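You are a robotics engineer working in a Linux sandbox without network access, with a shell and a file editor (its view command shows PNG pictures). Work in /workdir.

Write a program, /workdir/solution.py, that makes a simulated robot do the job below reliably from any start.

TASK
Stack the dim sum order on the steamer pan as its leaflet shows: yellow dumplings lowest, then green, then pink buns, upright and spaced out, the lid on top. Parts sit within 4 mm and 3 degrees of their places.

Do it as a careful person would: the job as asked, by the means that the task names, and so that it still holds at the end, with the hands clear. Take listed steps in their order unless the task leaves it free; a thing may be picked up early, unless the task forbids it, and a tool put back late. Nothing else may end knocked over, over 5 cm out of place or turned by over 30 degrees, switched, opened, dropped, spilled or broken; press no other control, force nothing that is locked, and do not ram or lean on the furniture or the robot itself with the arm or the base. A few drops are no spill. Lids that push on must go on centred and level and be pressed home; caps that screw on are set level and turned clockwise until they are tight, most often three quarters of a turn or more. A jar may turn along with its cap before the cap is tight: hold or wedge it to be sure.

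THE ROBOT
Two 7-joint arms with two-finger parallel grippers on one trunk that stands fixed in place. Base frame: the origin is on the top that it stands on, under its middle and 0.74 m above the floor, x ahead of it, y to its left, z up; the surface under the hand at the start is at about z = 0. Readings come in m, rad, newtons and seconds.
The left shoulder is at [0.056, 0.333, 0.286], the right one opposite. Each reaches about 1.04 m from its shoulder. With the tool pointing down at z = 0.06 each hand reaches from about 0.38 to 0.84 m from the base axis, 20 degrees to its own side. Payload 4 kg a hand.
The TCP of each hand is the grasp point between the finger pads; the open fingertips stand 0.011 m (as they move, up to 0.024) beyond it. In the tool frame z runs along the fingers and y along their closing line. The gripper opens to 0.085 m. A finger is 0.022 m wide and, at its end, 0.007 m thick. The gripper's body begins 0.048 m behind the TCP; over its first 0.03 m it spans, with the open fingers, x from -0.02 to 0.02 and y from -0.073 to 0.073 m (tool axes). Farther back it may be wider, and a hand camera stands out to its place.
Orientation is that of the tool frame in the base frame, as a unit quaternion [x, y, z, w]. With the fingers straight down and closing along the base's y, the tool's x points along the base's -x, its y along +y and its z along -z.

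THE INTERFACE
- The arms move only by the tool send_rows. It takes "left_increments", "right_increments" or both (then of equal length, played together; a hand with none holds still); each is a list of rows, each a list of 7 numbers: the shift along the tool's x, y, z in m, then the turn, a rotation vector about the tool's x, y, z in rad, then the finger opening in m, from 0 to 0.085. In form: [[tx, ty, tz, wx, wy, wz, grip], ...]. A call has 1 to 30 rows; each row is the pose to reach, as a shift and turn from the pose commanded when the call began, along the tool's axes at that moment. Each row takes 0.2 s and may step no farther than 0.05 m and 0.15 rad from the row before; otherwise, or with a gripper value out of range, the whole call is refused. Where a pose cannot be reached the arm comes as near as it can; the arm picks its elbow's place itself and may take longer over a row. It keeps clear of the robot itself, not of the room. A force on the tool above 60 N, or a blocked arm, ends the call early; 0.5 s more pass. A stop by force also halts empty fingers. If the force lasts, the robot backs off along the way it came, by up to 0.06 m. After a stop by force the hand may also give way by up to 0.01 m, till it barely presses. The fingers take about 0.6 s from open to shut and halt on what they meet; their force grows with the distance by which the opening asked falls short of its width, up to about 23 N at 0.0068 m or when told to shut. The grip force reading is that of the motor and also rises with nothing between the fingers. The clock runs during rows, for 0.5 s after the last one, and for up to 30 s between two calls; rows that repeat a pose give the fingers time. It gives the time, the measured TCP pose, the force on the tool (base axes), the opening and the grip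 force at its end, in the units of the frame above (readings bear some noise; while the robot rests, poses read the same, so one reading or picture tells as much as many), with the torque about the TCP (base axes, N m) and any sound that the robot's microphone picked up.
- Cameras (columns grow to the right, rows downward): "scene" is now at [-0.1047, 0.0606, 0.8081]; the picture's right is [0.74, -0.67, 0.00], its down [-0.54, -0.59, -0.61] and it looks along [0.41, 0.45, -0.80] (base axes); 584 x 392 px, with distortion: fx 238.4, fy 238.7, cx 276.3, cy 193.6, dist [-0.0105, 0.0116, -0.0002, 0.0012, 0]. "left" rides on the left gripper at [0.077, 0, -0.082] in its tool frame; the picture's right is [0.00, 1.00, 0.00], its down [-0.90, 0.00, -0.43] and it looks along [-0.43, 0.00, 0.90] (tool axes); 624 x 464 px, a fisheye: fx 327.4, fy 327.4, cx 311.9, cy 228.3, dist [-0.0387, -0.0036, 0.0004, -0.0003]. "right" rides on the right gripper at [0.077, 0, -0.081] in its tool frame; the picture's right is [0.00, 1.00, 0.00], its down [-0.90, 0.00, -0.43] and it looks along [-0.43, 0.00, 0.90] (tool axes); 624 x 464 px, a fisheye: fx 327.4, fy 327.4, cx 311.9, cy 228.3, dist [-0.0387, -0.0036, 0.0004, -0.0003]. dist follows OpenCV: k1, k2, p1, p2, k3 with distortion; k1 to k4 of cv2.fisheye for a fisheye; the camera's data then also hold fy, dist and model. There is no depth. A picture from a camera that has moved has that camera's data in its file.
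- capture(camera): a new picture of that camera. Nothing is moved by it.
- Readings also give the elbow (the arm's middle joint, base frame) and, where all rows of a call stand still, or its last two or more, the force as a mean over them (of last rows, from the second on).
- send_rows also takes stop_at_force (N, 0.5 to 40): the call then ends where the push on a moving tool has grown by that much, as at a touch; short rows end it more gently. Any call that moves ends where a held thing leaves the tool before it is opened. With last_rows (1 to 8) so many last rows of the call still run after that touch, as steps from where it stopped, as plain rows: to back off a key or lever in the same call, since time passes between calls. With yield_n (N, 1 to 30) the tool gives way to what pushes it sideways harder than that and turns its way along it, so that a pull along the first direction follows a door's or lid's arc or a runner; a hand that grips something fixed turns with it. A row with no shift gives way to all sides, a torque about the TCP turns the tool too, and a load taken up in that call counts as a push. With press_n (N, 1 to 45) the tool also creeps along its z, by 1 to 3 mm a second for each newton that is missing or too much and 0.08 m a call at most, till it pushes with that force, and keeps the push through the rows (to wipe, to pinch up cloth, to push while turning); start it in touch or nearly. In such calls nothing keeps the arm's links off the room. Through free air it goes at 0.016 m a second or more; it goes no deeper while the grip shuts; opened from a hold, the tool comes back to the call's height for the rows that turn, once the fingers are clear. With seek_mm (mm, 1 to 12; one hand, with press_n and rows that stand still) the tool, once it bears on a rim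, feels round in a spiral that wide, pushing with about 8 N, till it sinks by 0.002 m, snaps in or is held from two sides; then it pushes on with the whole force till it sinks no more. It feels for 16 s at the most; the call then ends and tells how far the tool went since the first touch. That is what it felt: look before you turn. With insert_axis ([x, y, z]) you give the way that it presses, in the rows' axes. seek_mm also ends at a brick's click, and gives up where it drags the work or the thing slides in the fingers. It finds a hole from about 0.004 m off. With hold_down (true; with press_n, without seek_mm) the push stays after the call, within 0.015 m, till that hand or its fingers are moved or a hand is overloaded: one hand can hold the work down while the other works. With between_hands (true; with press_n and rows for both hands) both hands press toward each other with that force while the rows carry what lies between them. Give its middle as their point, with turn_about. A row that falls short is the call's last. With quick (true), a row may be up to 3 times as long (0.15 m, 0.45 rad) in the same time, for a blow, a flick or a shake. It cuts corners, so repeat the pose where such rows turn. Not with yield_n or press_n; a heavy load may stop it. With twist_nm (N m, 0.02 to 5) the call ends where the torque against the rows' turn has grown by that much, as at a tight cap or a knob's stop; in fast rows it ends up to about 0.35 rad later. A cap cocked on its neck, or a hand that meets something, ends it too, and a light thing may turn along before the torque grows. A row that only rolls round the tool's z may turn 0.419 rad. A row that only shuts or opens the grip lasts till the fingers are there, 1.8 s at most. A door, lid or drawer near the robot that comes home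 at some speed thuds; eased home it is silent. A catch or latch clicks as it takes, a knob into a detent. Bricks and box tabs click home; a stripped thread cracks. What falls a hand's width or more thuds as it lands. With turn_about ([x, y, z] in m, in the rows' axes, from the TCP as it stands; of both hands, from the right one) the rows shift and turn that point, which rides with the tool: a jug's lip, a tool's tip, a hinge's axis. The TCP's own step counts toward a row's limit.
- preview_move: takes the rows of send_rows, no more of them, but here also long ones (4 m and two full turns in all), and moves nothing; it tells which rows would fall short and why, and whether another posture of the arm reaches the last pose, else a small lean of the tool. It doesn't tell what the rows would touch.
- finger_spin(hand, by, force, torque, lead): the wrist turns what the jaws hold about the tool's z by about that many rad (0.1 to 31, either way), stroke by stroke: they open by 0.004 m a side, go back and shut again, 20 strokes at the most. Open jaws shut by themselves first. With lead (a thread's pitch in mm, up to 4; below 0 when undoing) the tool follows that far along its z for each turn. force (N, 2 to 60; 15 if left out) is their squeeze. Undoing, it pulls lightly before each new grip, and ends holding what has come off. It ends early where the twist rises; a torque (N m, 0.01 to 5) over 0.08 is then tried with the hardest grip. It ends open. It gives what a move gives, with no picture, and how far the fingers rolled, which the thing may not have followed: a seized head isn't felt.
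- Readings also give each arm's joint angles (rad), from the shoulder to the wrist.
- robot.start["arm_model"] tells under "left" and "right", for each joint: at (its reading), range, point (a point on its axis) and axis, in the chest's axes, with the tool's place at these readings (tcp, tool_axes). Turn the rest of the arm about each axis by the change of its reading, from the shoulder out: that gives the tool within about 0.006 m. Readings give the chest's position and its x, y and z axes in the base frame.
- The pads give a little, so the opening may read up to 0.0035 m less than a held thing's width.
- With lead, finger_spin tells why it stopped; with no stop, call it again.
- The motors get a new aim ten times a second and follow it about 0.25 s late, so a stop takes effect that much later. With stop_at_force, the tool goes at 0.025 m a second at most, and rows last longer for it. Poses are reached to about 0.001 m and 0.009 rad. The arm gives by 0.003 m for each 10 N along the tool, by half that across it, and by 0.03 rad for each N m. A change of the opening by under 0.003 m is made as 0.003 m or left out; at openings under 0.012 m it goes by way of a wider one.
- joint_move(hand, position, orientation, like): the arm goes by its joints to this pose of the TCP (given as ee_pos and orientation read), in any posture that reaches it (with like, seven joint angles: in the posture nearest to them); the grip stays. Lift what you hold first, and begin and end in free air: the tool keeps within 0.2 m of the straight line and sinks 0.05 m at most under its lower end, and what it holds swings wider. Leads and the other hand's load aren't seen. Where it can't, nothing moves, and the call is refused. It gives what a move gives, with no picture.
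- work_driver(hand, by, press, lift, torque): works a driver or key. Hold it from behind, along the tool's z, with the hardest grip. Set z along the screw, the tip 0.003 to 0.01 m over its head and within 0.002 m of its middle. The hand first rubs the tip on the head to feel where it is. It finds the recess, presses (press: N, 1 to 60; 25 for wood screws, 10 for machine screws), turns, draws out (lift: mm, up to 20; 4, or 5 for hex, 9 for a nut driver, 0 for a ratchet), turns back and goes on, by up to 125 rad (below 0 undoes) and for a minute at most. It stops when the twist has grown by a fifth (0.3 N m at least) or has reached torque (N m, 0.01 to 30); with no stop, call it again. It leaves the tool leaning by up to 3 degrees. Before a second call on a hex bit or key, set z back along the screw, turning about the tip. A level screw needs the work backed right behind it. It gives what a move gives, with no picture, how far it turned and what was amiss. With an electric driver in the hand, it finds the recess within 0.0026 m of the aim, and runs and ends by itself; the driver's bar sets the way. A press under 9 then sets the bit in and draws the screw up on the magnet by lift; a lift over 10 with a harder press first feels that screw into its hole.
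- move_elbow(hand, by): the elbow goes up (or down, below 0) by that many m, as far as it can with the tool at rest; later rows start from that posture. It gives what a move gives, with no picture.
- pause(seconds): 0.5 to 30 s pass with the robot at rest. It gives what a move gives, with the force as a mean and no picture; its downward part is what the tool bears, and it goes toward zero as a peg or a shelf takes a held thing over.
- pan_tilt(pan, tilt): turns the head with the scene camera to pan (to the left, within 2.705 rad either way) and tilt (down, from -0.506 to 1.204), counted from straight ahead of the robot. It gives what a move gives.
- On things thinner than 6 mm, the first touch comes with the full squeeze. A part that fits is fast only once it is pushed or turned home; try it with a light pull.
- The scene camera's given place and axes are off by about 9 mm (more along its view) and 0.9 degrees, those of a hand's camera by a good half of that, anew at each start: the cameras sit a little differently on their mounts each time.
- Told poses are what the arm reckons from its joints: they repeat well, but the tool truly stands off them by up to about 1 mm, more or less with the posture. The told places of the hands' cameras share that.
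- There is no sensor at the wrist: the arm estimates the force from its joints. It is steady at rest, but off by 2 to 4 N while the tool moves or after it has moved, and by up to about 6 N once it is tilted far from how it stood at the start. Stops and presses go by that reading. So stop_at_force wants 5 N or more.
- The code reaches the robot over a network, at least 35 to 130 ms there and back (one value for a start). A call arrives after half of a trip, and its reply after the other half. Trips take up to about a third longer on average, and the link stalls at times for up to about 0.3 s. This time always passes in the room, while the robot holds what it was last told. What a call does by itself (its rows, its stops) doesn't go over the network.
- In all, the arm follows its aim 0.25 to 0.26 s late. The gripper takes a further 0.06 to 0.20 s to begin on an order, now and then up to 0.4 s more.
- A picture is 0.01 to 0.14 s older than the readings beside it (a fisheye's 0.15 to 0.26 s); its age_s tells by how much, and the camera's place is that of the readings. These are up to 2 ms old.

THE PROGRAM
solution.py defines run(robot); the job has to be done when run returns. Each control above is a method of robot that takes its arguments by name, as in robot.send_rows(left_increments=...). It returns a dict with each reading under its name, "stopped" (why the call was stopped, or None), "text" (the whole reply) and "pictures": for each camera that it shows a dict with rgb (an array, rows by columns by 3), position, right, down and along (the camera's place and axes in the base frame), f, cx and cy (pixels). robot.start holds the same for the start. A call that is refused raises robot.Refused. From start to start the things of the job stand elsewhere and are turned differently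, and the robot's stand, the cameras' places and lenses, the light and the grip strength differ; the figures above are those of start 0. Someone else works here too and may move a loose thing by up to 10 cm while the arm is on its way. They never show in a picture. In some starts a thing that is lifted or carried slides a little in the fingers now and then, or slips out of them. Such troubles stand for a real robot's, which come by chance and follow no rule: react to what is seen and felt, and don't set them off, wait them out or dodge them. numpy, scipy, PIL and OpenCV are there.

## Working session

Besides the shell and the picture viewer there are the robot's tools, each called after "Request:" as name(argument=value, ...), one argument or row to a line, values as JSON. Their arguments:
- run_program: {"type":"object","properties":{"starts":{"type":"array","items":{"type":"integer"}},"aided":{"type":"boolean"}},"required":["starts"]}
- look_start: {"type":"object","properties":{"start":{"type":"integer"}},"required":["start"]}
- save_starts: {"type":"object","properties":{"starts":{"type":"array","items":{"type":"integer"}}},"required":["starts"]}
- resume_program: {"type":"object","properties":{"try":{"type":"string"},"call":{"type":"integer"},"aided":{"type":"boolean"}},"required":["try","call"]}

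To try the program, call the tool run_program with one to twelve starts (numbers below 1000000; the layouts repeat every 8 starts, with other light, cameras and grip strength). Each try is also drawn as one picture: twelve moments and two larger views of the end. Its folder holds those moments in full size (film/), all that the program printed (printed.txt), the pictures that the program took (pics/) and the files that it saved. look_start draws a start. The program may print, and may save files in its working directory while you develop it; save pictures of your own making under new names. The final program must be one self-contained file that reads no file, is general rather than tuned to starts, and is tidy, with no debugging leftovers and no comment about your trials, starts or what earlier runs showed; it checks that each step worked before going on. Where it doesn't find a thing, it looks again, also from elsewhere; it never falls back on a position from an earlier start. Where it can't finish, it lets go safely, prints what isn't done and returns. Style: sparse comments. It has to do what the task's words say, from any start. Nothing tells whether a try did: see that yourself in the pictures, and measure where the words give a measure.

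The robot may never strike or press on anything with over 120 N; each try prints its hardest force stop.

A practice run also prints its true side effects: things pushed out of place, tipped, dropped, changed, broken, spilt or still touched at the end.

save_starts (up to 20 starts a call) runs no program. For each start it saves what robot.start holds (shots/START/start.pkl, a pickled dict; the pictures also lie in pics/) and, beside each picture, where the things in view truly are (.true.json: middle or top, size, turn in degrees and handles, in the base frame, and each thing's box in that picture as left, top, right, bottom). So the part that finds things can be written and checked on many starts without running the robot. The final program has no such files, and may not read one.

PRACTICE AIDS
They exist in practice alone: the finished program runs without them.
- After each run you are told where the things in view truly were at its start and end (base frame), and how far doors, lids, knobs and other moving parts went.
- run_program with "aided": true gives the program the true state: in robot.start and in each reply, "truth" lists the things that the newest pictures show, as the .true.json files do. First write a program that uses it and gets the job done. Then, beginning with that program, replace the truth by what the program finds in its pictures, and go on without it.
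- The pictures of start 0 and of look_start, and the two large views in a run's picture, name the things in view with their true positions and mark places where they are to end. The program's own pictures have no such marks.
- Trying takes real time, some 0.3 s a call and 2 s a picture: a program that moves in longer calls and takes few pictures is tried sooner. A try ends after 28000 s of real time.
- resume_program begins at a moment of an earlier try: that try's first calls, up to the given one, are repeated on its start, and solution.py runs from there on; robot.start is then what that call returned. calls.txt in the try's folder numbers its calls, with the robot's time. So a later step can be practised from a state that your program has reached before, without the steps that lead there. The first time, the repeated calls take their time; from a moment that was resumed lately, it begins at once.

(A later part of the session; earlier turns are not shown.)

```bash
cd /workdir; cp -r src src_042; cat b.sh; wc src/*.py; cat src/m.py
```

```text
#!/bin/bash
cd /workdir; cat src/v0.py src/v1.py src/v2.py src/v3.py src/m.py src/j.py > clean.py
if [ "$1" = final ]; then cp clean.py solution.py; else cat clean.py src/dbg.py $1 > solution.py; fi
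python3 -m py_compile solution.py && python3 -m pyflakes clean.py 2>/dev/null
   79   319  5446 src/dbg.py
   45   382  2740 src/fallen.py
  660  3961 34261 src/j.py
  211  1131  9927 src/m.py
  132   695  5747 src/v0.py
  141   935  7477 src/v1.py
  212  1440 10900 src/v2.py
   66   534  3738 src/v3.py
 1546  9397 80236 total


HIGH = 0.35


class Trouble(Exception):
    pass


def level(yaw):
    """Tool axes with the fingers straight down and the tool's x toward yaw."""
    x = heading(yaw)
    down = np.broadcast_to(-UP, x.shape)
    return np.stack([x, np.cross(down, x), down], -1)


def pose(yaw, tilt=0.0):
    """As level, with the fingertips leaning by tilt toward the tool's x."""
    tilt = np.asarray(tilt, float)
    return level(yaw) @ turn(np.stack([0 * tilt, tilt, 0 * tilt], -1))


def swing(start, end):
    """The shortest rotation vector from one direction to another."""
    axis = np.cross(start, end)
    size = np.linalg.norm(axis)
    return axis / max(size, 1e-9) * np.arctan2(size, np.dot(start, end))


def yaw_and_lean(axes):
    lean = swing(-UP, axes[:, 2])
    upright = turn(-lean) @ axes
    return bearing(upright[:, 0]), upright.T @ lean


def fingertip(opening):
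    """How far the fingertips stand beyond the TCP."""
    return np.sqrt(0.057 ** 2 - (opening / 2 - 0.005) ** 2) - 0.0325


def hand_balls(opening):
    """Balls (x, y, z, radius) that fill the hand, in the tool frame."""
    gap, tip = opening / 2, fingertip(opening)
    finger = [(x, gap + r, tip - back, r) for x in (-0.007, 0.007)
              for back, r in ((0.004, 0.004), (0.014, 0.0045), (0.026, 0.007))]
    finger += [(0, gap + 0.01, tip - 0.045, 0.016), (0, 0.03 + 0.55 * gap, -0.06, 0.021)]
    body = [(0, 0, -0.1, 0.045), (0, 0, -0.17, 0.048), (0, 0, -0.25, 0.048), (0.08, 0, -0.097, 0.03)]
    return np.array(finger + [(x, -y, z, r) for x, y, z, r in finger] + body)


def clearance(positions, axes, balls, solids):
    """The least distance from the balls to the solids, for each pose."""
    if not len(solids):
        return np.ones(len(positions))
    x, y, inner, outer, top = np.array(solids).T
    centres = (positions[:, None] + balls[:, :3] @ np.swapaxes(axes, -1, -2))[..., None, :]
    away = np.hypot(centres[..., 0] - x, centres[..., 1] - y)
    beside, above = np.maximum(away - outer, inner - away), centres[..., 2] - top
    gap = np.hypot(np.maximum(beside, 0), np.maximum(above, 0)) + np.minimum(np.maximum(beside, above), 0)
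    return (gap - balls[:, 3:]).min((1, 2))


class Arm:
    UPPER, FORE, HAND = 0.421, 0.314, 0.3095

    def __init__(self, robot, side, state):
        self.robot, self.side, self.state = robot, side, state
        self.sign = 1 if side == 'left' else -1
        self.shoulder = np.array(state['chest position']) + [0.056, 0.333 * self.sign, 0]
        self.grip = min(self.reading('opening'), 0.085)
        self.gain = self.mount = None

    def reading(self, name):
        return self.state[f'{self.side}_{name}']

    @property
    def position(self):
        return np.array(self.reading('ee_pos'))

    @property
    def axes(self):
        return Rotation.from_quat(self.reading('orientation')).as_matrix()

    def posture(self, positions, axes):
        """Stretch of the arm, its elbow's highest place, and the wrist's bend and twist there."""
        line = positions - self.HAND * axes[..., 2] - self.shoulder
        stretch = np.linalg.norm(line, axis=-1, keepdims=True)
        line = line / stretch
        above = UP - line * line[..., 2:]
        above /= np.linalg.norm(above, axis=-1, keepdims=True)
        along = np.minimum((self.UPPER ** 2 + stretch ** 2 - self.FORE ** 2) / (2 * stretch), self.UPPER)
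        elbow = line * along + above * np.sqrt(self.UPPER ** 2 - along ** 2)
        forearm = np.einsum('...i,...ij->...j', line * stretch - elbow, axes)
        bend = np.arctan2(np.hypot(forearm[..., 0], forearm[..., 1]), forearm[..., 2])
        return stretch[..., 0], self.shoulder + elbow, bend, np.arctan2(forearm[..., 1], forearm[..., 0])

    def side_of_twist(self):
        return 1 if self.posture(self.position, self.axes)[3] > 0 else -1

    def strain(self, positions, axes):
        """How awkward each pose is for the arm: about 1 if tiring, above 100 if out of reach."""
        stretch, _, bend, twist = self.posture(positions, axes)
        twist = np.abs(twist)
        beyond = (stretch > 0.722) | (stretch < 0.26) | (twist > 2.8) | (bend > 1.95) | (bend < 0.25)
        return (np.maximum(stretch - 0.66, 0) / 0.025) ** 2 + np.maximum(twist - 1.8, 0) ** 2 + 1000.0 * beyond

    def path(self, position, axes, step=0.04):
        """Poses from here to there: round the shoulder, never through the wrist's stop, eased at both ends."""
        ends = []
        for p, r in ((self.position, self.axes), (position, axes)):
            yaw, lean = yaw_and_lean(r)
            ends.append([bearing(p - self.shoulder), flat(p, self.shoulder), p[2], yaw, *lean])
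        first, last = np.array(ends)
        change = last - first
        change[0] = wrap(change[0])
        twisting = float(self.posture(position, axes)[3]) + self.sign * self.reading('joint angles')[6]
        change[3] = change[0] + twisting + wrap(change[3] - change[0] - twisting)
        length = np.linalg.norm([change[0] * max(first[1], last[1]), change[1], change[2]])
        count = max(length / step, np.linalg.norm(change[3:]) / 0.135, 0.01)
        weights = np.ones(int(np.ceil(count)))
        if count > 0.7:
            weights = np.concatenate([[0.3, 0.7], np.ones(max(int(np.ceil(count - 2)), 0)), [0.7, 0.3]])
        way = first + np.cumsum(weights)[:, None] / weights.sum() * change
        positions = self.shoulder * [1, 1, 0] + heading(way[:, 0]) * way[:, 1:2] + way[:, 2:3] * UP
        return positions, level(way[:, 3]) @ turn(way[:, 4:])

    def rows(self, positions, axes):
        shifts = (positions - self.position) @ self.axes
        turns = Rotation.from_matrix(self.axes.T @ axes).as_rotvec()
        return np.column_stack([shifts, turns, np.full(len(shifts), self.grip)]).tolist()

    def send(self, rows, **options):
        self.state.update(self.robot.send_rows(**{f'{self.side}_increments': rows}, **options))
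        stopped = self.state['stopped'] or ''
        if ('limit' in stopped or 'blocked' in stopped) and any(rows[-1][:6]):
            raise Trouble(stopped)
        return stopped

    def go(self, position, axes=None, step=0.04, within=0.0015, wary=False):
        """Moves to the pose; with wary, it gives up and tells so where what is held seems to leave."""
        position, axes = np.array(position, float), self.axes if axes is None else axes
        tries = 0
        while tries < 4:
            miss = np.linalg.norm(position - self.position)
            skew = Rotation.from_matrix(self.axes.T @ axes).magnitude()
            if miss < (within if tries else within / 4) and skew < 8 * within:
                break
            positions, frames = self.path(position, axes, step)
            if 'held thing' in self.send(self.rows(positions[:22], frames[:22])) and wary:
                return False
            tries += 1 if len(positions) <= 22 and not self.state['stopped'] else 0.25
        if np.linalg.norm(position - self.position) > max(within, 0.004):
            raise Trouble(f'the {self.side} hand cannot reach {np.round(position, 3)}')
        return True

    def touch(self, position, force, step=0.002):
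        """Creeps toward position; tells whether the tool met something."""
        count = int(np.clip(np.ceil(np.linalg.norm(position - self.position) / step), 1, 30))
        positions = np.linspace(self.position, position, count + 1)[1:]
        return 'force' in self.send(self.rows(positions, np.stack([self.axes] * count)), stop_at_force=force)

    def set_grip(self, opening, rows=2):
        self.grip = float(np.clip(opening, 0, 0.085))
        for _ in range(3):
            if not self.send([[0.0] * 6 + [self.grip]] * rows):
                return

    def take_softly(self, width):
        """Grips with the fingers' least step, begun just clear of the thing: any other order may crush it."""
        aim = start = width + 0.0008
        for _ in range(4):
            if abs(self.reading('opening') - start) < 0.00065:
                break
            self.set_grip(self.reading('opening') + 0.004, 1)
            self.set_grip(aim, 1)
            aim -= (self.reading('opening') - start) / 2
        before = self.reading('opening')
        for step in (0.0021, 0.0024, 0.0027, 0.003):
            self.grip = before - step
            if self.send([[0.0] * 6 + [self.grip]]) or before - self.reading('opening') > 0.001:
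                return

    def unwind(self):
        """Brings the joints back to their plain posture, high up in free air."""
        position, axes = self.position, self.axes
        self.go(at(position, max(position[2], HIGH + 0.02)), within=0.03)
        like = np.array(self.reading('joint angles'))
        like[:3] = -self.sign * bearing(position - self.shoulder), 0.4, 0.0
        like[4:] = 0.0, abs(like[5]), -self.sign * self.posture(position, axes)[3]
        self.state.update(self.robot.joint_move(hand=self.side, position=self.position.tolist(),
                                                orientation=list(self.reading('orientation')), like=like.tolist()))
        self.go(at(position, self.position[2]), axes, within=0.004)
        self.go(position, axes)

    def raise_elbow(self):
        highest = self.posture(self.position, self.axes)[1]
        if np.linalg.norm(highest - self.reading('elbow')) > 0.07:
            rise = float(highest[2] - self.reading('elbow')[2])
            try:
                self.state.update(self.robot.move_elbow(hand=self.side, by=max(rise, 0) + 0.02))
            except self.robot.Refused:
                pass
        if abs(self.reading('joint angles')[2]) > 1.4:
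            self.unwind()

    def view(self):
        self.state.update(self.robot.capture(camera=self.side))
        view = View(self.state['pictures'][self.side], self.gain, self.mount)
        view.hide_fingers(self.position, self.axes, self.reading('opening'))
        self.gain = view.gain
        return view
```

```bash
cd /workdir; cat src/j.py
```

```text
CAMERA = np.array([0.077, 0.0, -0.082])
YAWS = np.radians(np.arange(0, 360, 7.5))


def grid(*values):
    return [v.ravel() for v in np.meshgrid(*values, indexing='ij')]


class Job:
    def __init__(self, robot):
        self.robot, self.state = robot, dict(robot.start)
        self.arms = [Arm(robot, side, self.state) for side in ('left', 'right')]
        self.arm = None
        self.loose, self.stack = [], []
        self.load = self.origin = None
        self.direction = 0.0
        self.todo, self.again = None, False

    # Moving among the things

    def solids(self, *without):
        return [thing.solid() for thing in self.loose + self.stack if thing not in without]

    def balls(self):
        balls = hand_balls(self.arm.grip)
        return balls if self.load is None else np.concatenate([balls, self.load])

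    def outside(self, positions, axes, balls):
        """How far the hand reaches, low down, out of the area that the job's things are seen to fill."""
        solids = np.array(self.solids())
        if not len(solids):
            return np.zeros(len(positions))
        normals = heading(YAWS[::2])[:, :2]
        border = (solids[:, :2] @ normals.T + solids[:, 3:4]).max(0)
        centres = positions[:, None] + balls[:, :3] @ np.swapaxes(axes, -1, -2)
        out = (centres[..., :2] @ normals.T - border).max(-1) + balls[:, 3] - 0.35 * centres[..., 2]
        return np.maximum(out * (centres[..., 2] - balls[:, 3] < 0.3), 0).max(1)

    def cost(self, positions, axes, balls, solids, room=0.02):
        gap = clearance(positions, axes, balls, solids)
        return (self.arm.strain(positions, axes) + 6 * np.maximum(1 - gap / room, 0) ** 2 + 150 * (gap < 0)
                + (self.outside(positions, axes, balls) / 0.025) ** 2)

    def turning(self, positions, axes):
        now = self.arm.posture(self.arm.position, self.arm.axes)[3]
        return 0.25 * np.abs(self.arm.posture(positions, axes)[3] - now)

    def travel(self, position, axes, step=0.04):
        """Up, across above everything on the way, and down."""
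        arm = self.arm
        positions, frames = arm.path(position, axes, 0.015)
        lifts = np.arange(min(position[2], arm.position[2]), 0.5, 0.01)
        needed = min(0.018, *clearance(positions[[0, -1]], frames[[0, -1]], self.balls(), self.solids())) - 0.001
        high = max(position[2], arm.position[2]) >= HIGH - 0.02
        for lift in lifts:
            raised = np.column_stack([positions[:, :2], np.maximum(positions[:, 2], lift)])
            if clearance(raised, frames, self.balls(), self.solids()).min() >= max(needed, 0.008):
                break
        if high and self.outside(raised, frames, self.balls()).max() > 0 or not self.loose + self.stack:
            lift = max(lift, HIGH - 0.02)
        far = flat(position, arm.position) > 0.03
        arm.go(at(arm.position, max(lift, arm.position[2])), step=step, within=0.008)
        if far and flat(position, arm.shoulder) > flat(arm.position, arm.shoulder):
            arm.raise_elbow()
        if lift > position[2] + 0.002:
            arm.go(at(position, lift), axes, step, within=0.008)
        arm.go(position, axes, step)
        if far:
            arm.raise_elbow()

    def look(self, target, height, twist=None, aside=0.0):
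        """A picture of target from about height above it, with open fingers."""
        yaws, tilts, heights = grid(YAWS, np.arange(0, 0.81, 0.1), height + np.array([0, 0.03, 0.06, 0.1]))
        axes = pose(yaws, tilts)
        rays = axes @ [-0.24, aside, 0.97]
        positions = target + rays / rays[:, 2:] * heights[:, None] - axes @ CAMERA
        cost = self.cost(positions, axes, hand_balls(0.085), self.solids()) + 25 * (heights - height)
        cost += 2 * tilts + 8 * np.maximum(tilts - 0.45, 0)
        if twist is None:
            cost += self.turning(positions, axes)
        else:
            cost += 2 * np.abs(self.arm.posture(positions, axes)[3] - twist)
        best = cost.argmin()
        if cost[best] > 100:
            return None
        if clearance(self.arm.position[None], self.arm.axes[None], hand_balls(0.085), self.solids())[0] < 0.01:
            self.arm.go(self.arm.position + 0.04 * UP, within=0.008)
        self.arm.grip = 0.085
        self.travel(positions[best], axes[best])
        return self.arm.view()

    # Finding the things

    def hints(self):
        """Rough places of the job's things in the head camera's pictures."""
        picture = self.robot.start['pictures']['scene']
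        for pan in (0.0, 0.9, -0.9, None):
            view, middle = View(picture), np.array([0.4, 0.0, 0.06])
            rims = [c for shape in (BASKET, PAN) for c in spot_rims(view, shape, middle, 0.75, 0.47, 0.004)]
            if rims:
                food = [c for kind, c in spot_food(view, at(rims[0], TRAY_FLOOR), 0.75, 0.003) if kind is GREEN]
                return [c for c in rims if flat(c, rims[0]) < 0.45] + food
            if pan is not None:
                self.state.update(self.robot.pan_tilt(pan=pan, tilt=0.95))
                picture = self.robot.capture(camera='scene')['pictures']['scene']
        raise Trouble('no basket or pan is in sight')

    def take_arm(self, arm, places):
        """Swings the other arm away from places and works with this one."""
        other = self.arms[arm is self.arms[0]]
        for each in self.arms:
            each.go(at(each.position, max(HIGH, each.position[2])), within=0.008)
        for angle in np.arange(0.8, 1.7, 0.2):
            spot = at(other.shoulder + 0.42 * heading(other.sign * angle), HIGH + 0.03)
            if all(flat(spot, place) > 0.38 for place in places):
                break
        other.go(spot, level(other.sign * angle), within=0.02)
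        other.raise_elbow()
        self.arm = arm

    def note(self, things):
        for thing in things:
            near = 0.025 if isinstance(thing.shape, Dumpling) else 0.1
            if all(flat(thing.centre, part.centre) > 0.08 for part in self.stack):
                self.loose = [old for old in self.loose if isinstance(old.shape, Dumpling) != (near < 0.1)
                              or flat(old.centre, thing.centre) > near] + [thing]

    def note_view(self, view):
        """Notes what lies below the camera, well in view."""
        half = min(0.9 * view.position[2], 0.36)
        self.note(find_parts(view, view.position, half) + find_food(view, at(view.position, TRAY_FLOOR), half))

    def of_kind(self, shape):
        return [thing for thing in self.loose if thing.shape is shape]

    def missing(self, wanted):
        return [shape.name for shape, count in wanted.items() if len(self.of_kind(shape)) < count]

    def search(self, wanted, places):
        """Pictures from above places, then from farther around, until so many of each shape are known."""
        places, seen, views = [at(p, 0.05) for p in places], [], []
        middle = np.mean(places, axis=0)
        for place in places + [middle + r * heading(a) for r in (0.2, 0.38) for a in YAWS[::6]]:
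            if self.missing(wanted) and all(flat(place, old) > 0.12 for old in seen) and place[0] > 0.1:
                seen.append(place)
                view = self.look(place, 0.39)
                if view:
                    self.note_view(view)
                    views.append(view)
        return views

    def find(self, wanted, places):
        views = self.search(wanted, places)
        if self.missing(wanted):
            raise Trouble('not found: ' + ', '.join(self.missing(wanted)))
        return views

    def carry_stand(self, edge, frame, places):
        """Takes the stand by its raised edge to the best of places; gives its pose if it slipped out on the way."""
        arm = self.arm
        holds = [turn([0, np.pi / 6, 0]) @ level(way * np.pi / 2) for way in (1, -1)]
        hold = min(holds, key=lambda hold: arm.strain(edge, frame @ hold))

        def grasp(edge, frame):
            return edge + 0.018 * frame @ hold[:, 2], frame @ hold

        position, axes = grasp(edge, frame)
        yaw = bearing(frame[:, 0])
        ends = [(cost + 2 * abs(wrap(angle - yaw)), grasp(place, turn(angle * UP))) for cost, place, angle in places]
        ends = [end for _, end in sorted(ends, key=lambda end: end[0] + arm.strain(*end[1])) if arm.strain(*end) < 100]
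        if not ends or arm.strain(position, axes) > 100:
            raise Trouble('the leaflet cannot be reached or has no room')
        arm.grip = 0.06
        self.travel(position - 0.06 * axes[:, 2], axes)
        if arm.touch(position, 10, 0.005):
            raise Trouble('the edge of the leaflet was missed')
        arm.set_grip(0.0, 4)
        self.origin = position, axes, 0.06
        held = arm.go(*grasp(at(edge, EDGE_HEIGHT + 0.04), turn(yaw * UP)), 0.012, 0.004, wary=True)
        outline = np.linspace(PANEL, np.roll(PANEL, 1, 0), 12).reshape(-1, 3) @ hold - 0.018 * UP
        balls = np.column_stack([outline, np.full(len(outline), 0.02)])
        columns = [[*each.shoulder[:2], -1, 0.06, 1] for each in self.arms]
        for end, axes in ends:
            above = at(end, arm.position[2])
            if clearance(*arm.path(above, axes), balls, columns).min() > 0:
                break
        else:
            raise Trouble('there is no way for the leaflet')
        held = held and arm.reading('opening') > 0.001 and arm.go(above, axes, 0.02, 0.004, wary=True)
        if held and arm.go(end + 0.025 * UP, axes, 0.012, 0.004, wary=True):
            arm.touch(end - 0.002 * UP, 7)
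        slipped = None if held else (at(arm.position - 0.018 * arm.axes[:, 2], EDGE_HEIGHT), arm.axes @ hold.T)
        self.origin = None
        arm.set_grip(0.06)
        arm.go(arm.position - 0.06 * arm.axes[:, 2], within=0.008)
        self.withdraw()
        return slipped

    def clear_leaflet(self, views, middle):
        """Where the leaflet's stand has fallen onto the parts, lifts it off and lays it on the bare top."""
        stand, foot = find_stand(views, middle), self.arm.shoulder
        if stand is None:
            return
        print('The leaflet lies on the parts; it is laid aside.')
        edge, frame = stand
        places = list(berths(views, foot, [(edge + 0.05 * frame[:, 0], 0.22), (foot, 0.09)]))
        bias = (fit_stand(views, edge, frame)[0] - edge) * UP
        self.loose = []
        for _ in range(3):
            stand = self.carry_stand(edge, frame, places)
            if stand is None:
                return
            views = [self.look(at(stand[0] + 0.15 * heading(angle), 0.05), 0.39) for angle in YAWS[::8]]
            edge, frame = fit_stand([view for view in views if view], *stand)
            edge -= bias
        raise Trouble('the leaflet does not stay in the fingers')

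    def tune_camera(self, views):
        """Finds the hand camera's mount from these pictures and closer ones of the pan."""
        for _ in range(2):
            way, pan = self.arm.side_of_twist(), self.of_kind(PAN)[0]
            poses = ((0.16, 1.9, 0), (0.22, 0, 0.6), (0.22, 0, -0.6), (0.16, -1.9, 0))
            views += [self.look(pan.centre, height, way * twist, aside) for height, twist, aside in poses]
            views = [view for view in views if view]
            self.arm.mount = calibrate(views)
            if self.arm.mount is not None:
                self.loose = []
                for view in views:
                    view.set_mount(self.arm.mount)
                    self.note_view(view)
                return
            views = [self.look(pan.centre, 0.39)]
        raise Trouble('the hand camera could not be tuned')

    def survey(self):
        self.loose, hints = [], self.hints()
        middle = (np.min(hints, axis=0) + np.max(hints, axis=0)) / 2
        self.take_arm(min(self.arms, key=lambda arm: max(flat(arm.shoulder, c) for c in hints)), hints)
        wanted = {PAN: 1, BASKET: len(ORDER), LID: 1, **{kind: len(slots) for kind, slots in ORDER}}
        places = [middle] + sorted(hints, key=lambda c: -flat(c, middle))
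        views = self.search(wanted, places)
        if self.missing(wanted):
            self.clear_leaflet(views, middle)
            views = self.find(wanted, places)
        self.tune_camera(views[:4])
        self.find(wanted, places)
        # The slats lie along the board, whose x runs from the baskets to the food.
        yaws = np.array([basket.yaw for basket in self.of_kind(BASKET)])
        yaw = yaws[np.abs(wrap(yaws[:, None] - yaws, np.pi)).sum(1).argmin()]
        yaw += np.median(wrap(yaws - yaw, np.pi))
        way = (np.mean([t.centre for t in self.loose if isinstance(t.shape, Dumpling)], axis=0)
               - np.mean([t.centre for t in self.of_kind(BASKET)], axis=0))
        self.direction = yaw if way @ heading(yaw) > 0 else yaw + np.pi
        pan = self.locate_part(PAN, middle)
        pan = self.gauge(PAN, pan.centre) or pan
        self.loose = [thing for thing in self.loose if thing.shape is not PAN]
        self.stack = [pan]

    def gauge(self, shape, seat):
        """The part at seat, as the mean of two pictures from opposite sides; as first seen if it is not level there."""
        parts, side = [], self.arm.side_of_twist()
        for twist in (1.5 * side, -1.5 * side):
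            view = self.look(seat, 0.18, twist)
            part = view and measure_part(view, shape, seat, True, reaches=WIDE)
            if part and abs(part.centre[2] - seat[2]) < 0.0035 and part.axes[2, 2] > np.cos(0.04):
                part = measure_part(view, shape, at(part.centre, seat[2]))
            parts += [part] if part else []
        level_parts = [part for part in parts if part.centre[2] == seat[2]]
        if not level_parts:
            return parts[0] if parts else None
        first, last = level_parts[0], level_parts[-1]
        if flat(first.centre, last.centre) > 0.005:
            return last
        return Thing(shape, (first.centre + last.centre) / 2, first.yaw + wrap(last.yaw - first.yaw, np.pi / 2) / 2)

    def find_top(self, view, half):
        """Measures the top of the stack anew; gives where this picture shows it, or None."""
        top = self.stack[-1]
        for guess in [top.centre] + spot_rims(view, top.shape, top.centre, half):
            fit = Fit(view, top.shape, guess)
            if fit.support > 0.6 and fit.visible > 0.3:
                shift = fit.centre - top.centre
                moved = np.linalg.norm(shift) > 0.004
                for thing in self.stack if moved else [top]:
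                    thing.centre = thing.centre + shift * (1 if moved else 0.25 * fit.visible ** 2)
                return fit.centre
        return None

    def look_at_stack(self, twist=None):
        """A close picture of the stack, and by how much it shows things off their places."""
        for height in (0.18, 0.3, 0.18):
            old = self.stack[-1].centre
            view = self.look(old, height, twist)
            seen = self.find_top(view, 0.13) if view else None
< truncated lines 297-376 >
...arm.position + turn(turned * UP) @ (part.centre - arm.position)
        part.centre = pinched + arm.axes[:, 0] * ((resting.centre - pinched) @ arm.axes[:, 0]) / 2
        part.yaw += wrap(resting.yaw - part.yaw, np.pi / 2)
        held.yaw = part.yaw + wrap(held.yaw - part.yaw, np.pi / 2)
        return held

    def carry_part(self, part, first):
        """Brings the held part to the stack and seats it; tells whether it stayed in the hand."""
        arm, shape = self.arm, part.shape
        period = np.pi if shape is BASKET else np.pi / 2

        def in_tool(thing):
            return (thing.centre - arm.position) @ arm.axes, arm.axes.T @ thing.axes, arm.axes.T @ heading(thing.yaw)

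        def in_base(centre, axes, line):
            return Thing(shape, arm.position + arm.axes @ centre, bearing(arm.axes @ line), arm.axes @ axes)

        known, seen = in_tool(part), in_tool(first)
        now = known
        ring = np.concatenate([(shape.radius - 0.01) * heading(YAWS[::3]), [[0, 0, 0]]]) - (shape.below - 0.01) * UP
        self.load = np.column_stack([known[0] + ring @ known[1].T, np.full(len(ring), 0.01)])
        arm.go(arm.position + 0.03 * UP, step=0.012, within=0.004)
        for attempt in range(4):
            held = in_base(*now)
            position, axes = self.setting(held, arm.position, arm.axes)
            hovers = self.hovers(held, position, axes)
            hovers = np.concatenate([hovers + lift * UP for lift in (0, 0.02, 0.04, 0.06)])
            cost = self.cost(hovers, np.stack([axes] * len(hovers)), self.balls(), self.solids())
            self.travel(hovers[(cost + 10 * hovers[:, 2]).argmin()], axes, 0.03)
            view = arm.view()
            expected = in_base(*now)
            last = measure_part(view, shape, expected.centre, True, expected.axes, WIDE, 0.45)
            if arm.reading('opening') < 0.002 or last is None:
                return False
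            # The two fits in the hand share their bias, so their difference is how the part slid.
            last.yaw = expected.yaw + wrap(last.yaw - expected.yaw, period)
            centre, frame, line = in_tool(last)
            lean, spin = swing(seen[1][:, 2], frame[:, 2]), swing(seen[2], line)
            slid = np.linalg.norm(centre - seen[0]) > 0.0025 or np.linalg.norm([lean, spin], axis=1).max() > 0.03
            if slid:
                now = known[0] + centre - seen[0], turn(lean) @ known[1], turn(spin) @ known[2]
            view.hide_part(last)
            before = self.stack[-1].centre
            if self.find_top(view, 0.13) is None or flat(before, self.stack[-1].centre) > 0.004:
                continue
            position, axes = self.setting(in_base(*now), arm.position, arm.axes)
            self.travel(position + 0.027 * UP, axes, 0.025)
            arm.go(position + 0.011 * UP, axes, 0.008, within=0.0006)
            # It is let go just short of its seat: a held part drags along what it touches.
            arm.touch(position + (0.001 if slid else 0.002) * UP, 7)
            if arm.position[2] < position[2] + 0.0045 or attempt == 3:
                return True
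            arm.go(position + 0.03 * UP, axes, 0.012)
        raise Trouble('the stack is not in sight')

    def move_part(self, part):
        """Takes part to the stack; tells whether it is there now."""
        first = self.pick_part(part)
        if not first:
            return flat(part.centre, self.stack[0].centre) < 0.05
        self.loose.remove(part)
        placed = self.carry_part(part, first)
        self.load = self.origin = None
        self.arm.set_grip(self.arm.reading('opening') + 0.006)
        self.arm.set_grip(0.022 if part.shape is BASKET else 0.03, 3)
        self.arm.go(self.arm.position + 0.045 * UP, step=0.02, within=0.004)
        return placed

    def stack_part(self, shape):
        there = self.again
        for _ in range(9):
            part = None
            if there:
                seat = self.seat(shape)
                self.loose = [thing for thing in self.loose if flat(thing.centre, seat) > 0.05] + [Thing(shape, seat)]
                part = self.gauge(shape, seat)
                self.loose[-1:] = [part] if part else []
                if (part and part.centre[2] == seat[2] and flat(part.centre, self.stack[0].centre) < 0.003
                        and abs(wrap(part.yaw - self.direction, np.pi)) < np.radians(2.2)):
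                    self.stack.append(self.loose.pop())
                    return
            there = self.move_part(part or self.locate_part(shape, self.stack[0].centre))
        raise Trouble(f'the {shape.name} does not sit in its place')

    # Dumplings

    def slots(self, angles):
        middle = at((self.stack[0].centre + self.stack[-1].centre) / 2, self.stack[-1].centre[2] - SLATS_BELOW_RIM)
        return middle + SLOT_RADIUS * heading(self.direction + np.radians(angles))

    def basket_solids(self, inside):
        top = self.stack[-1].centre
        wall = [top[0], top[1], 0.067, 0.076, top[2]]
        return [thing.solid() for thing in self.loose + inside] + [wall]

    def pinch(self, kind, foot, axes):
        """TCP positions that hold a dumpling with the fingertips just above its foot."""
        along = axes[..., 2]
        upright = -along[..., 2:]
        tip = 0.0035 + 0.011 * np.sqrt(1 - np.minimum(upright, 1) ** 2)
        return foot + kind.middle * UP + along * ((kind.middle - tip) / upright - fingertip(kind.width))

    def plan_dumpling(self, food, slots, inside):
        """The tool's axes at the pick and at the set-down, and the slot's index, with the least cost."""
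        kind, tilts = food.shape, np.arange(0, 0.51, 0.05)
        yaws, leans = grid(YAWS, tilts)
        axes = pose(yaws, leans)
        others = [thing for thing in inside if thing is not food]
        around = self.basket_solids(others) if food in inside else self.solids(food)
        picks = self.pinch(kind, food.centre, axes)
        pick = self.cost(picks, axes, hand_balls(kind.width + 0.012), around, 0.008) + self.turning(picks, axes)
        pick = (pick + self.arm.strain(picks + 0.07 * UP, axes)).reshape(len(YAWS), -1)
        places = []
        for slot in slots:
            sets = self.pinch(kind, slot, axes)
            cost = self.cost(sets, axes, hand_balls(kind.width + 0.008), self.basket_solids(others), 0.008)
            places.append(cost + self.arm.strain(sets + 0.07 * UP, axes) + 0.5 * self.turning(sets, axes))
        place = np.reshape(places, (-1, len(tilts)))
        total = pick.min(0) + place.min(0) + 5 * tilts
        best = total.argmin()
        if total[best] > 100:
            raise Trouble(f'a {kind.name} dumpling cannot be reached')
        index, yaw = divmod(place[:, best].argmin(), len(YAWS))
        return pose(YAWS[pick[:, best].argmin()], tilts[best]), pose(YAWS[yaw], tilts[best]), index

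    def holds(self, view, kind, grip, slide=0.006):
        """Whether the picture shows the dumpling between the fingers, give or take a slide."""
        foot = self.arm.position + self.arm.axes @ grip[0]
        for slid in (0, slide):
            fit = Fit(view, kind, foot - slid * UP, (0.005, 0.003, 0.0015), self.arm.axes @ grip[1])
            if fit.support > 0.42 and flat(fit.centre, foot) < 0.003 + slide:
                return True
        return False

    def feel_width(self, kind, foot, position, axes):
        """The dumpling's width, from the play that it has when each finger in turn pushes it a little."""
        arm, play, widest = self.arm, 0.0, 1.05 * kind.width
        arm.set_grip(widest + 0.0013, 1)
        for side in (1, -1):
            shift = side * 0.0032 * axes[:, 1]
            arm.send(arm.rows(np.linspace(arm.position, position + shift, 4)[[1, 2, 3, 3]], np.stack([axes] * 4)))
            fit = Fit(arm.view(), kind, foot + 0.7 * shift, (0.004, 0.002, 0.0015))
            play -= side * (fit.centre + kind.middle * UP - arm.position) @ arm.axes[:, 1]
        return np.clip(arm.reading('opening') - play, kind.width, widest)

    def move_dumpling(self, food, angles, inside):
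        """Takes food to the best of these slots; tells how it went."""
        arm, kind = self.arm, food.shape
        axes, end_axes, index = self.plan_dumpling(food, self.slots(angles), inside)
        arm.grip = kind.width + 0.012
        rise = 0.075 if food in inside else 0.06
        self.travel(self.pinch(kind, food.centre, axes) + rise * UP, axes)
        view = arm.view()
        fit = Fit(view, kind, food.centre, (0.005, 0.003, 0.0015))
        if food not in inside:
            self.loose.remove(food)
            self.note(find_food(view, food.centre, 0.13))
        if fit.support < 0.5 or flat(fit.centre, food.centre) > 0.006:
            return 'moved'
        self.loose = [thing for thing in self.loose if flat(thing.centre, fit.centre) > 0.02]
        position = self.pinch(kind, fit.centre, axes)
        entry = position - axes[:, 2] * (kind.height + 0.002)
        arm.go(entry, axes, 0.02, within=0.003)
        check = Fit(arm.view(), kind, fit.centre, (0.005, 0.003, 0.0015))
        if check.support < 0.42 or flat(check.centre, fit.centre) > 0.0025:
            arm.go(entry + 0.03 * UP, within=0.004)
            self.loose += [] if food in inside else [Thing(kind, fit.centre)]
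            return 'moved'
        arm.go(position, axes, 0.012, within=0.0007)
        arm.take_softly(self.feel_width(kind, fit.centre, position, axes))
        self.origin = position, axes, kind.width + 0.012
        grip = (fit.centre - arm.position) @ arm.axes * [1, 0, 1], arm.axes.T
        arm.go(position + (rise - 0.01) * UP, axes, 0.012, within=0.004)
        if not self.holds(arm.view(), kind, grip):
            self.loose += [] if food in inside else [Thing(kind, fit.centre)]
            return 'missed'
        self.load = np.array([[*(grip[0] + grip[1] @ UP * kind.radius), kind.radius]])
        for _ in range(3):
            slot = self.slots(angles)[index]
            self.travel(slot - end_axes @ grip[0] + 0.068 * UP, end_axes, 0.03)
            view = arm.view()
            if not self.holds(view, kind, grip):
                return 'lost'
            if self.find_top(view, 0.13) is not None and flat(slot, self.slots(angles)[index]) < 0.004:
                break
        position = self.slots(angles)[index] - end_axes @ grip[0] + 0.0008 * UP
        return 'set' if self.set_down(kind, grip, position, end_axes) else 'lost'

    def set_down(self, kind, grip, position, axes):
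        """Lowers the held dumpling and lets go; tells whether it stayed in the fingers until then."""
        arm, held = self.arm, True
        near = position - axes[:, 2] * 0.012
        for goal, step, within in ((near + 0.026 * UP, 0.015, 0.003), (near, 0.015, 0.0007), (position, 0.005, 0.001)):
            while held:
                arrived = arm.go(goal, axes, step, within, wary=True)
                if not arrived or within > 0.002:
                    held = self.holds(arm.view(), kind, grip, min(arm.position[2] - position[2], 0.012) / 2)
                if arrived:
                    break
        arm.set_grip(kind.width + 0.008)
        arm.go(near + 0.055 * UP, axes, 0.015, within=0.004)
        return held

    def look_inside(self, kind, angles, count):
        """The dumplings that stand in the top basket; looks from more sides if they are fewer than count."""
        inside = []
        for twist in (None, 0.0, 1.8, -1.8):
            view, bias = self.look_at_stack(twist)
            floor = self.stack[-1].centre - SLATS_BELOW_RIM * UP
            for thing in find_food(view, floor, 0.07, [(kind, slot) for slot in self.slots(angles)], 0.45):
                thing.centre -= bias
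                if flat(thing.centre, floor) < 0.06 and all(flat(thing.centre, t.centre) > 0.02 for t in inside):
                    inside.append(thing)
            if len(inside) >= count:
                break
        return inside

    def fill(self, kind, angles):
        angles = np.array(angles)
        inside = self.look_inside(kind, angles, len(angles)) if self.again else []
        for _ in range(3 * len(angles) + 8):
            slots = self.slots(angles)
            gaps = np.array([[flat(food.centre, slot) for slot in slots] for food in inside]).reshape(-1, len(slots))
            free = ~(gaps < 0.0023).any(0)
            if not free.any():
                return
            strays = [food for food, gap in zip(inside, gaps) if gap.min() >= 0.0023]
            if strays:
                food = strays[0]
                free = np.arange(len(slots)) == np.argmin([flat(food.centre, s) for s in slots] + 1.0 * ~free)
            else:
                self.find({kind: 1}, [thing.centre for thing in self.loose] + [slots[0]])
                nearest = sorted(self.of_kind(kind), key=lambda thing: flat(thing.centre, slots[0]))[:free.sum()]
                food = max(nearest, key=lambda thing: flat(thing.centre, self.arm.shoulder))
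            outcome = self.move_dumpling(food, angles[free], inside)
            self.load = self.origin = None
            if outcome in ('set', 'lost') or strays:
                inside = self.look_inside(kind, angles, len(inside) + (outcome == 'set' and not strays))
        raise Trouble(f'the {kind.name} dumplings are not all in their places')

    # The whole job

    def attempt(self, todo, step, *arguments):
        """Does a step; after trouble, begins it anew from what is then seen."""
        self.todo = todo
        for self.again in (False, True):
            try:
                return step(*arguments)
            except (Trouble, self.robot.Refused) as trouble:
                print(f'Trying again: {trouble}')
                self.withdraw()
                if self.arm:
                    self.arm.unwind()
        return step(*arguments)

    def work(self):
        self.attempt('the whole order', self.survey)
        for number, (kind, angles) in enumerate(ORDER, 1):
            self.attempt(f'basket {number} and all above it', self.stack_part, BASKET)
            self.attempt(f'the {kind.name} dumplings and all above them', self.fill, kind, angles)
        self.attempt('the lid', self.stack_part, LID)

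    def withdraw(self):
        """Puts back what the hand still holds and raises it."""
        if self.origin:
            position, axes, opening = self.origin
            self.travel(position + 0.03 * UP, axes, 0.025)
            self.arm.touch(position, 6)
            self.arm.set_grip(opening)
            self.load = self.origin = None
        if self.arm:
            self.arm.go(at(self.arm.position, max(self.arm.position[2], HIGH)), within=0.02)


def run(robot):
    job = Job(robot)
    try:
        job.work()
        print('The order is stacked.')
    except (Trouble, robot.Refused) as trouble:
        print(f'Not done: {job.todo} ({trouble}).')
    try:
        job.withdraw()
    except (Trouble, robot.Refused):
        print('The hand could not be raised.')
```

```bash
cd /workdir; sed -n 292,382p src/j.py
```

```text
        """A close picture of the stack, and by how much it shows things off their places."""
        for height in (0.18, 0.3, 0.18):
            old = self.stack[-1].centre
            view = self.look(old, height, twist)
            seen = self.find_top(view, 0.13) if view else None
            if seen is not None and flat(seen, old) < 0.03 and height < 0.2:
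                return view, seen - self.stack[-1].centre
        raise Trouble('the stack is not in sight')

    # Baskets and lid

    def seat(self, shape):
        """Where the next part's rim belongs: on the top one, as near the pan's axis as the nesting allows."""
        top = self.stack[-1].centre
        inward = at(self.stack[0].centre - top, 0)
        return top + inward * min(1, 0.0013 / (np.linalg.norm(inward) + 1e-9)) + (shape.below - NEST) * UP

    def locate_part(self, shape, near):
        """The nearest loose part of this shape, freshly measured."""
        for _ in range(4):
            self.find({shape: 1}, [near])
            old = min(self.of_kind(shape), key=lambda thing: flat(thing.centre, near))
            view = self.look(old.centre, 0.2)
            self.loose.remove(old)
            found = find_parts(view, old.centre, 0.14, (shape,)) if view else []
            self.note(found)
            for thing in found:
                if thing in self.loose and flat(thing.centre, old.centre) < 0.03:
                    return thing
        raise Trouble(f'no {shape.name} stays in sight')

    def grasps(self, part):
        """Tool poses that pinch a basket's wall or the lid's handle, and the opening to come with."""
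        if part.shape is LID:
            axes = part.axes @ level(part.yaw + np.array([0, np.pi]))
            return np.stack([part.centre + part.axes @ [0, 0, 0.0425]] * 2), axes, 0.04
        yaws, sides = grid(YAWS, np.array([-1, 1]))
        axes = part.axes @ level(yaws)
        return part.centre + axes[:, :, 1] * sides[:, None] * WALL_RADIUS + 0.002 * axes[:, :, 2], axes, 0.03

    def setting(self, part, positions, axes):
        """Tool poses that put part, as held in the given poses, on its seat."""
        change = turn(wrap(self.direction - part.yaw, np.pi) * UP) @ turn(swing(part.axes[:, 2], UP))
        return self.seat(part.shape) + (positions - part.centre) @ change.T, change @ axes

    def hovers(self, part, position, axes):
        """Poses beside a setting pose from which the camera sees the stack past the held part."""
        offset = (part.centre - self.arm.position) @ self.arm.axes
        sides = [np.sign(offset[1])] if part.shape is BASKET else [1, -1]
        return np.array([position + axes @ [-0.045, 0.12 * side, 0] + 0.04 * UP for side in sides])

    def pick_part(self, part):
        """Pinches part; gives its fit as seen in the hand, or None if it is not there."""
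        arm = self.arm
        positions, axes, opening = self.grasps(part)
        ends, end_axes = self.setting(part, positions, axes)
        balls = hand_balls(opening)
        below = [thing for thing in self.stack if flat(thing.centre, part.centre) < 0.05]
        cost = self.cost(positions, axes, balls, self.solids(part, *below)) + self.turning(positions, axes)
        cost += arm.strain(ends + 0.04 * UP, end_axes) + arm.strain(positions + 0.08 * UP, axes)
        cost += 6 * np.linalg.norm((positions - self.stack[0].centre)[:, :2], axis=1)
        best = cost.argmin()
        if cost[best] > 100:
            raise Trouble(f'the {part.shape.name} cannot be reached')
        position, axes = positions[best], axes[best]
        arm.grip = opening
        self.travel(position + 0.045 * UP, axes)
        check = measure_part(arm.view(), part.shape, part.centre, axes=part.axes, least=0.45)
        if not check or flat(check.centre, part.centre) > 0.004:
            return None
        if arm.touch(position, 12, 0.005) and np.linalg.norm(position - arm.position) > 0.004:
            arm.go(arm.position + 0.05 * UP)
            return None
        arm.go(position, axes)
        arm.set_grip(0.0, 3)
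        view = arm.view()
        resting, held = (measure_part(view, part.shape, part.centre, loose, part.axes, least=0.45)
                         for loose in (False, True))
        if not (resting and held and 0.003 < arm.reading('opening') < 0.016):
            arm.set_grip(opening)
            arm.go(arm.position + 0.05 * UP)
            return None
        self.origin = arm.position, arm.axes, opening
        turned = wrap(resting.yaw - check.yaw, np.pi / 2)
        pinched = arm.position + turn(turned * UP) @ (part.centre - arm.position)
        part.centre = pinched + arm.axes[:, 0] * ((resting.centre - pinched) @ arm.axes[:, 0]) / 2
        part.yaw += wrap(resting.yaw - part.yaw, np.pi / 2)
        held.yaw = part.yaw + wrap(held.yaw - part.yaw, np.pi / 2)
        return held

    def carry_part(self, part, first):
```

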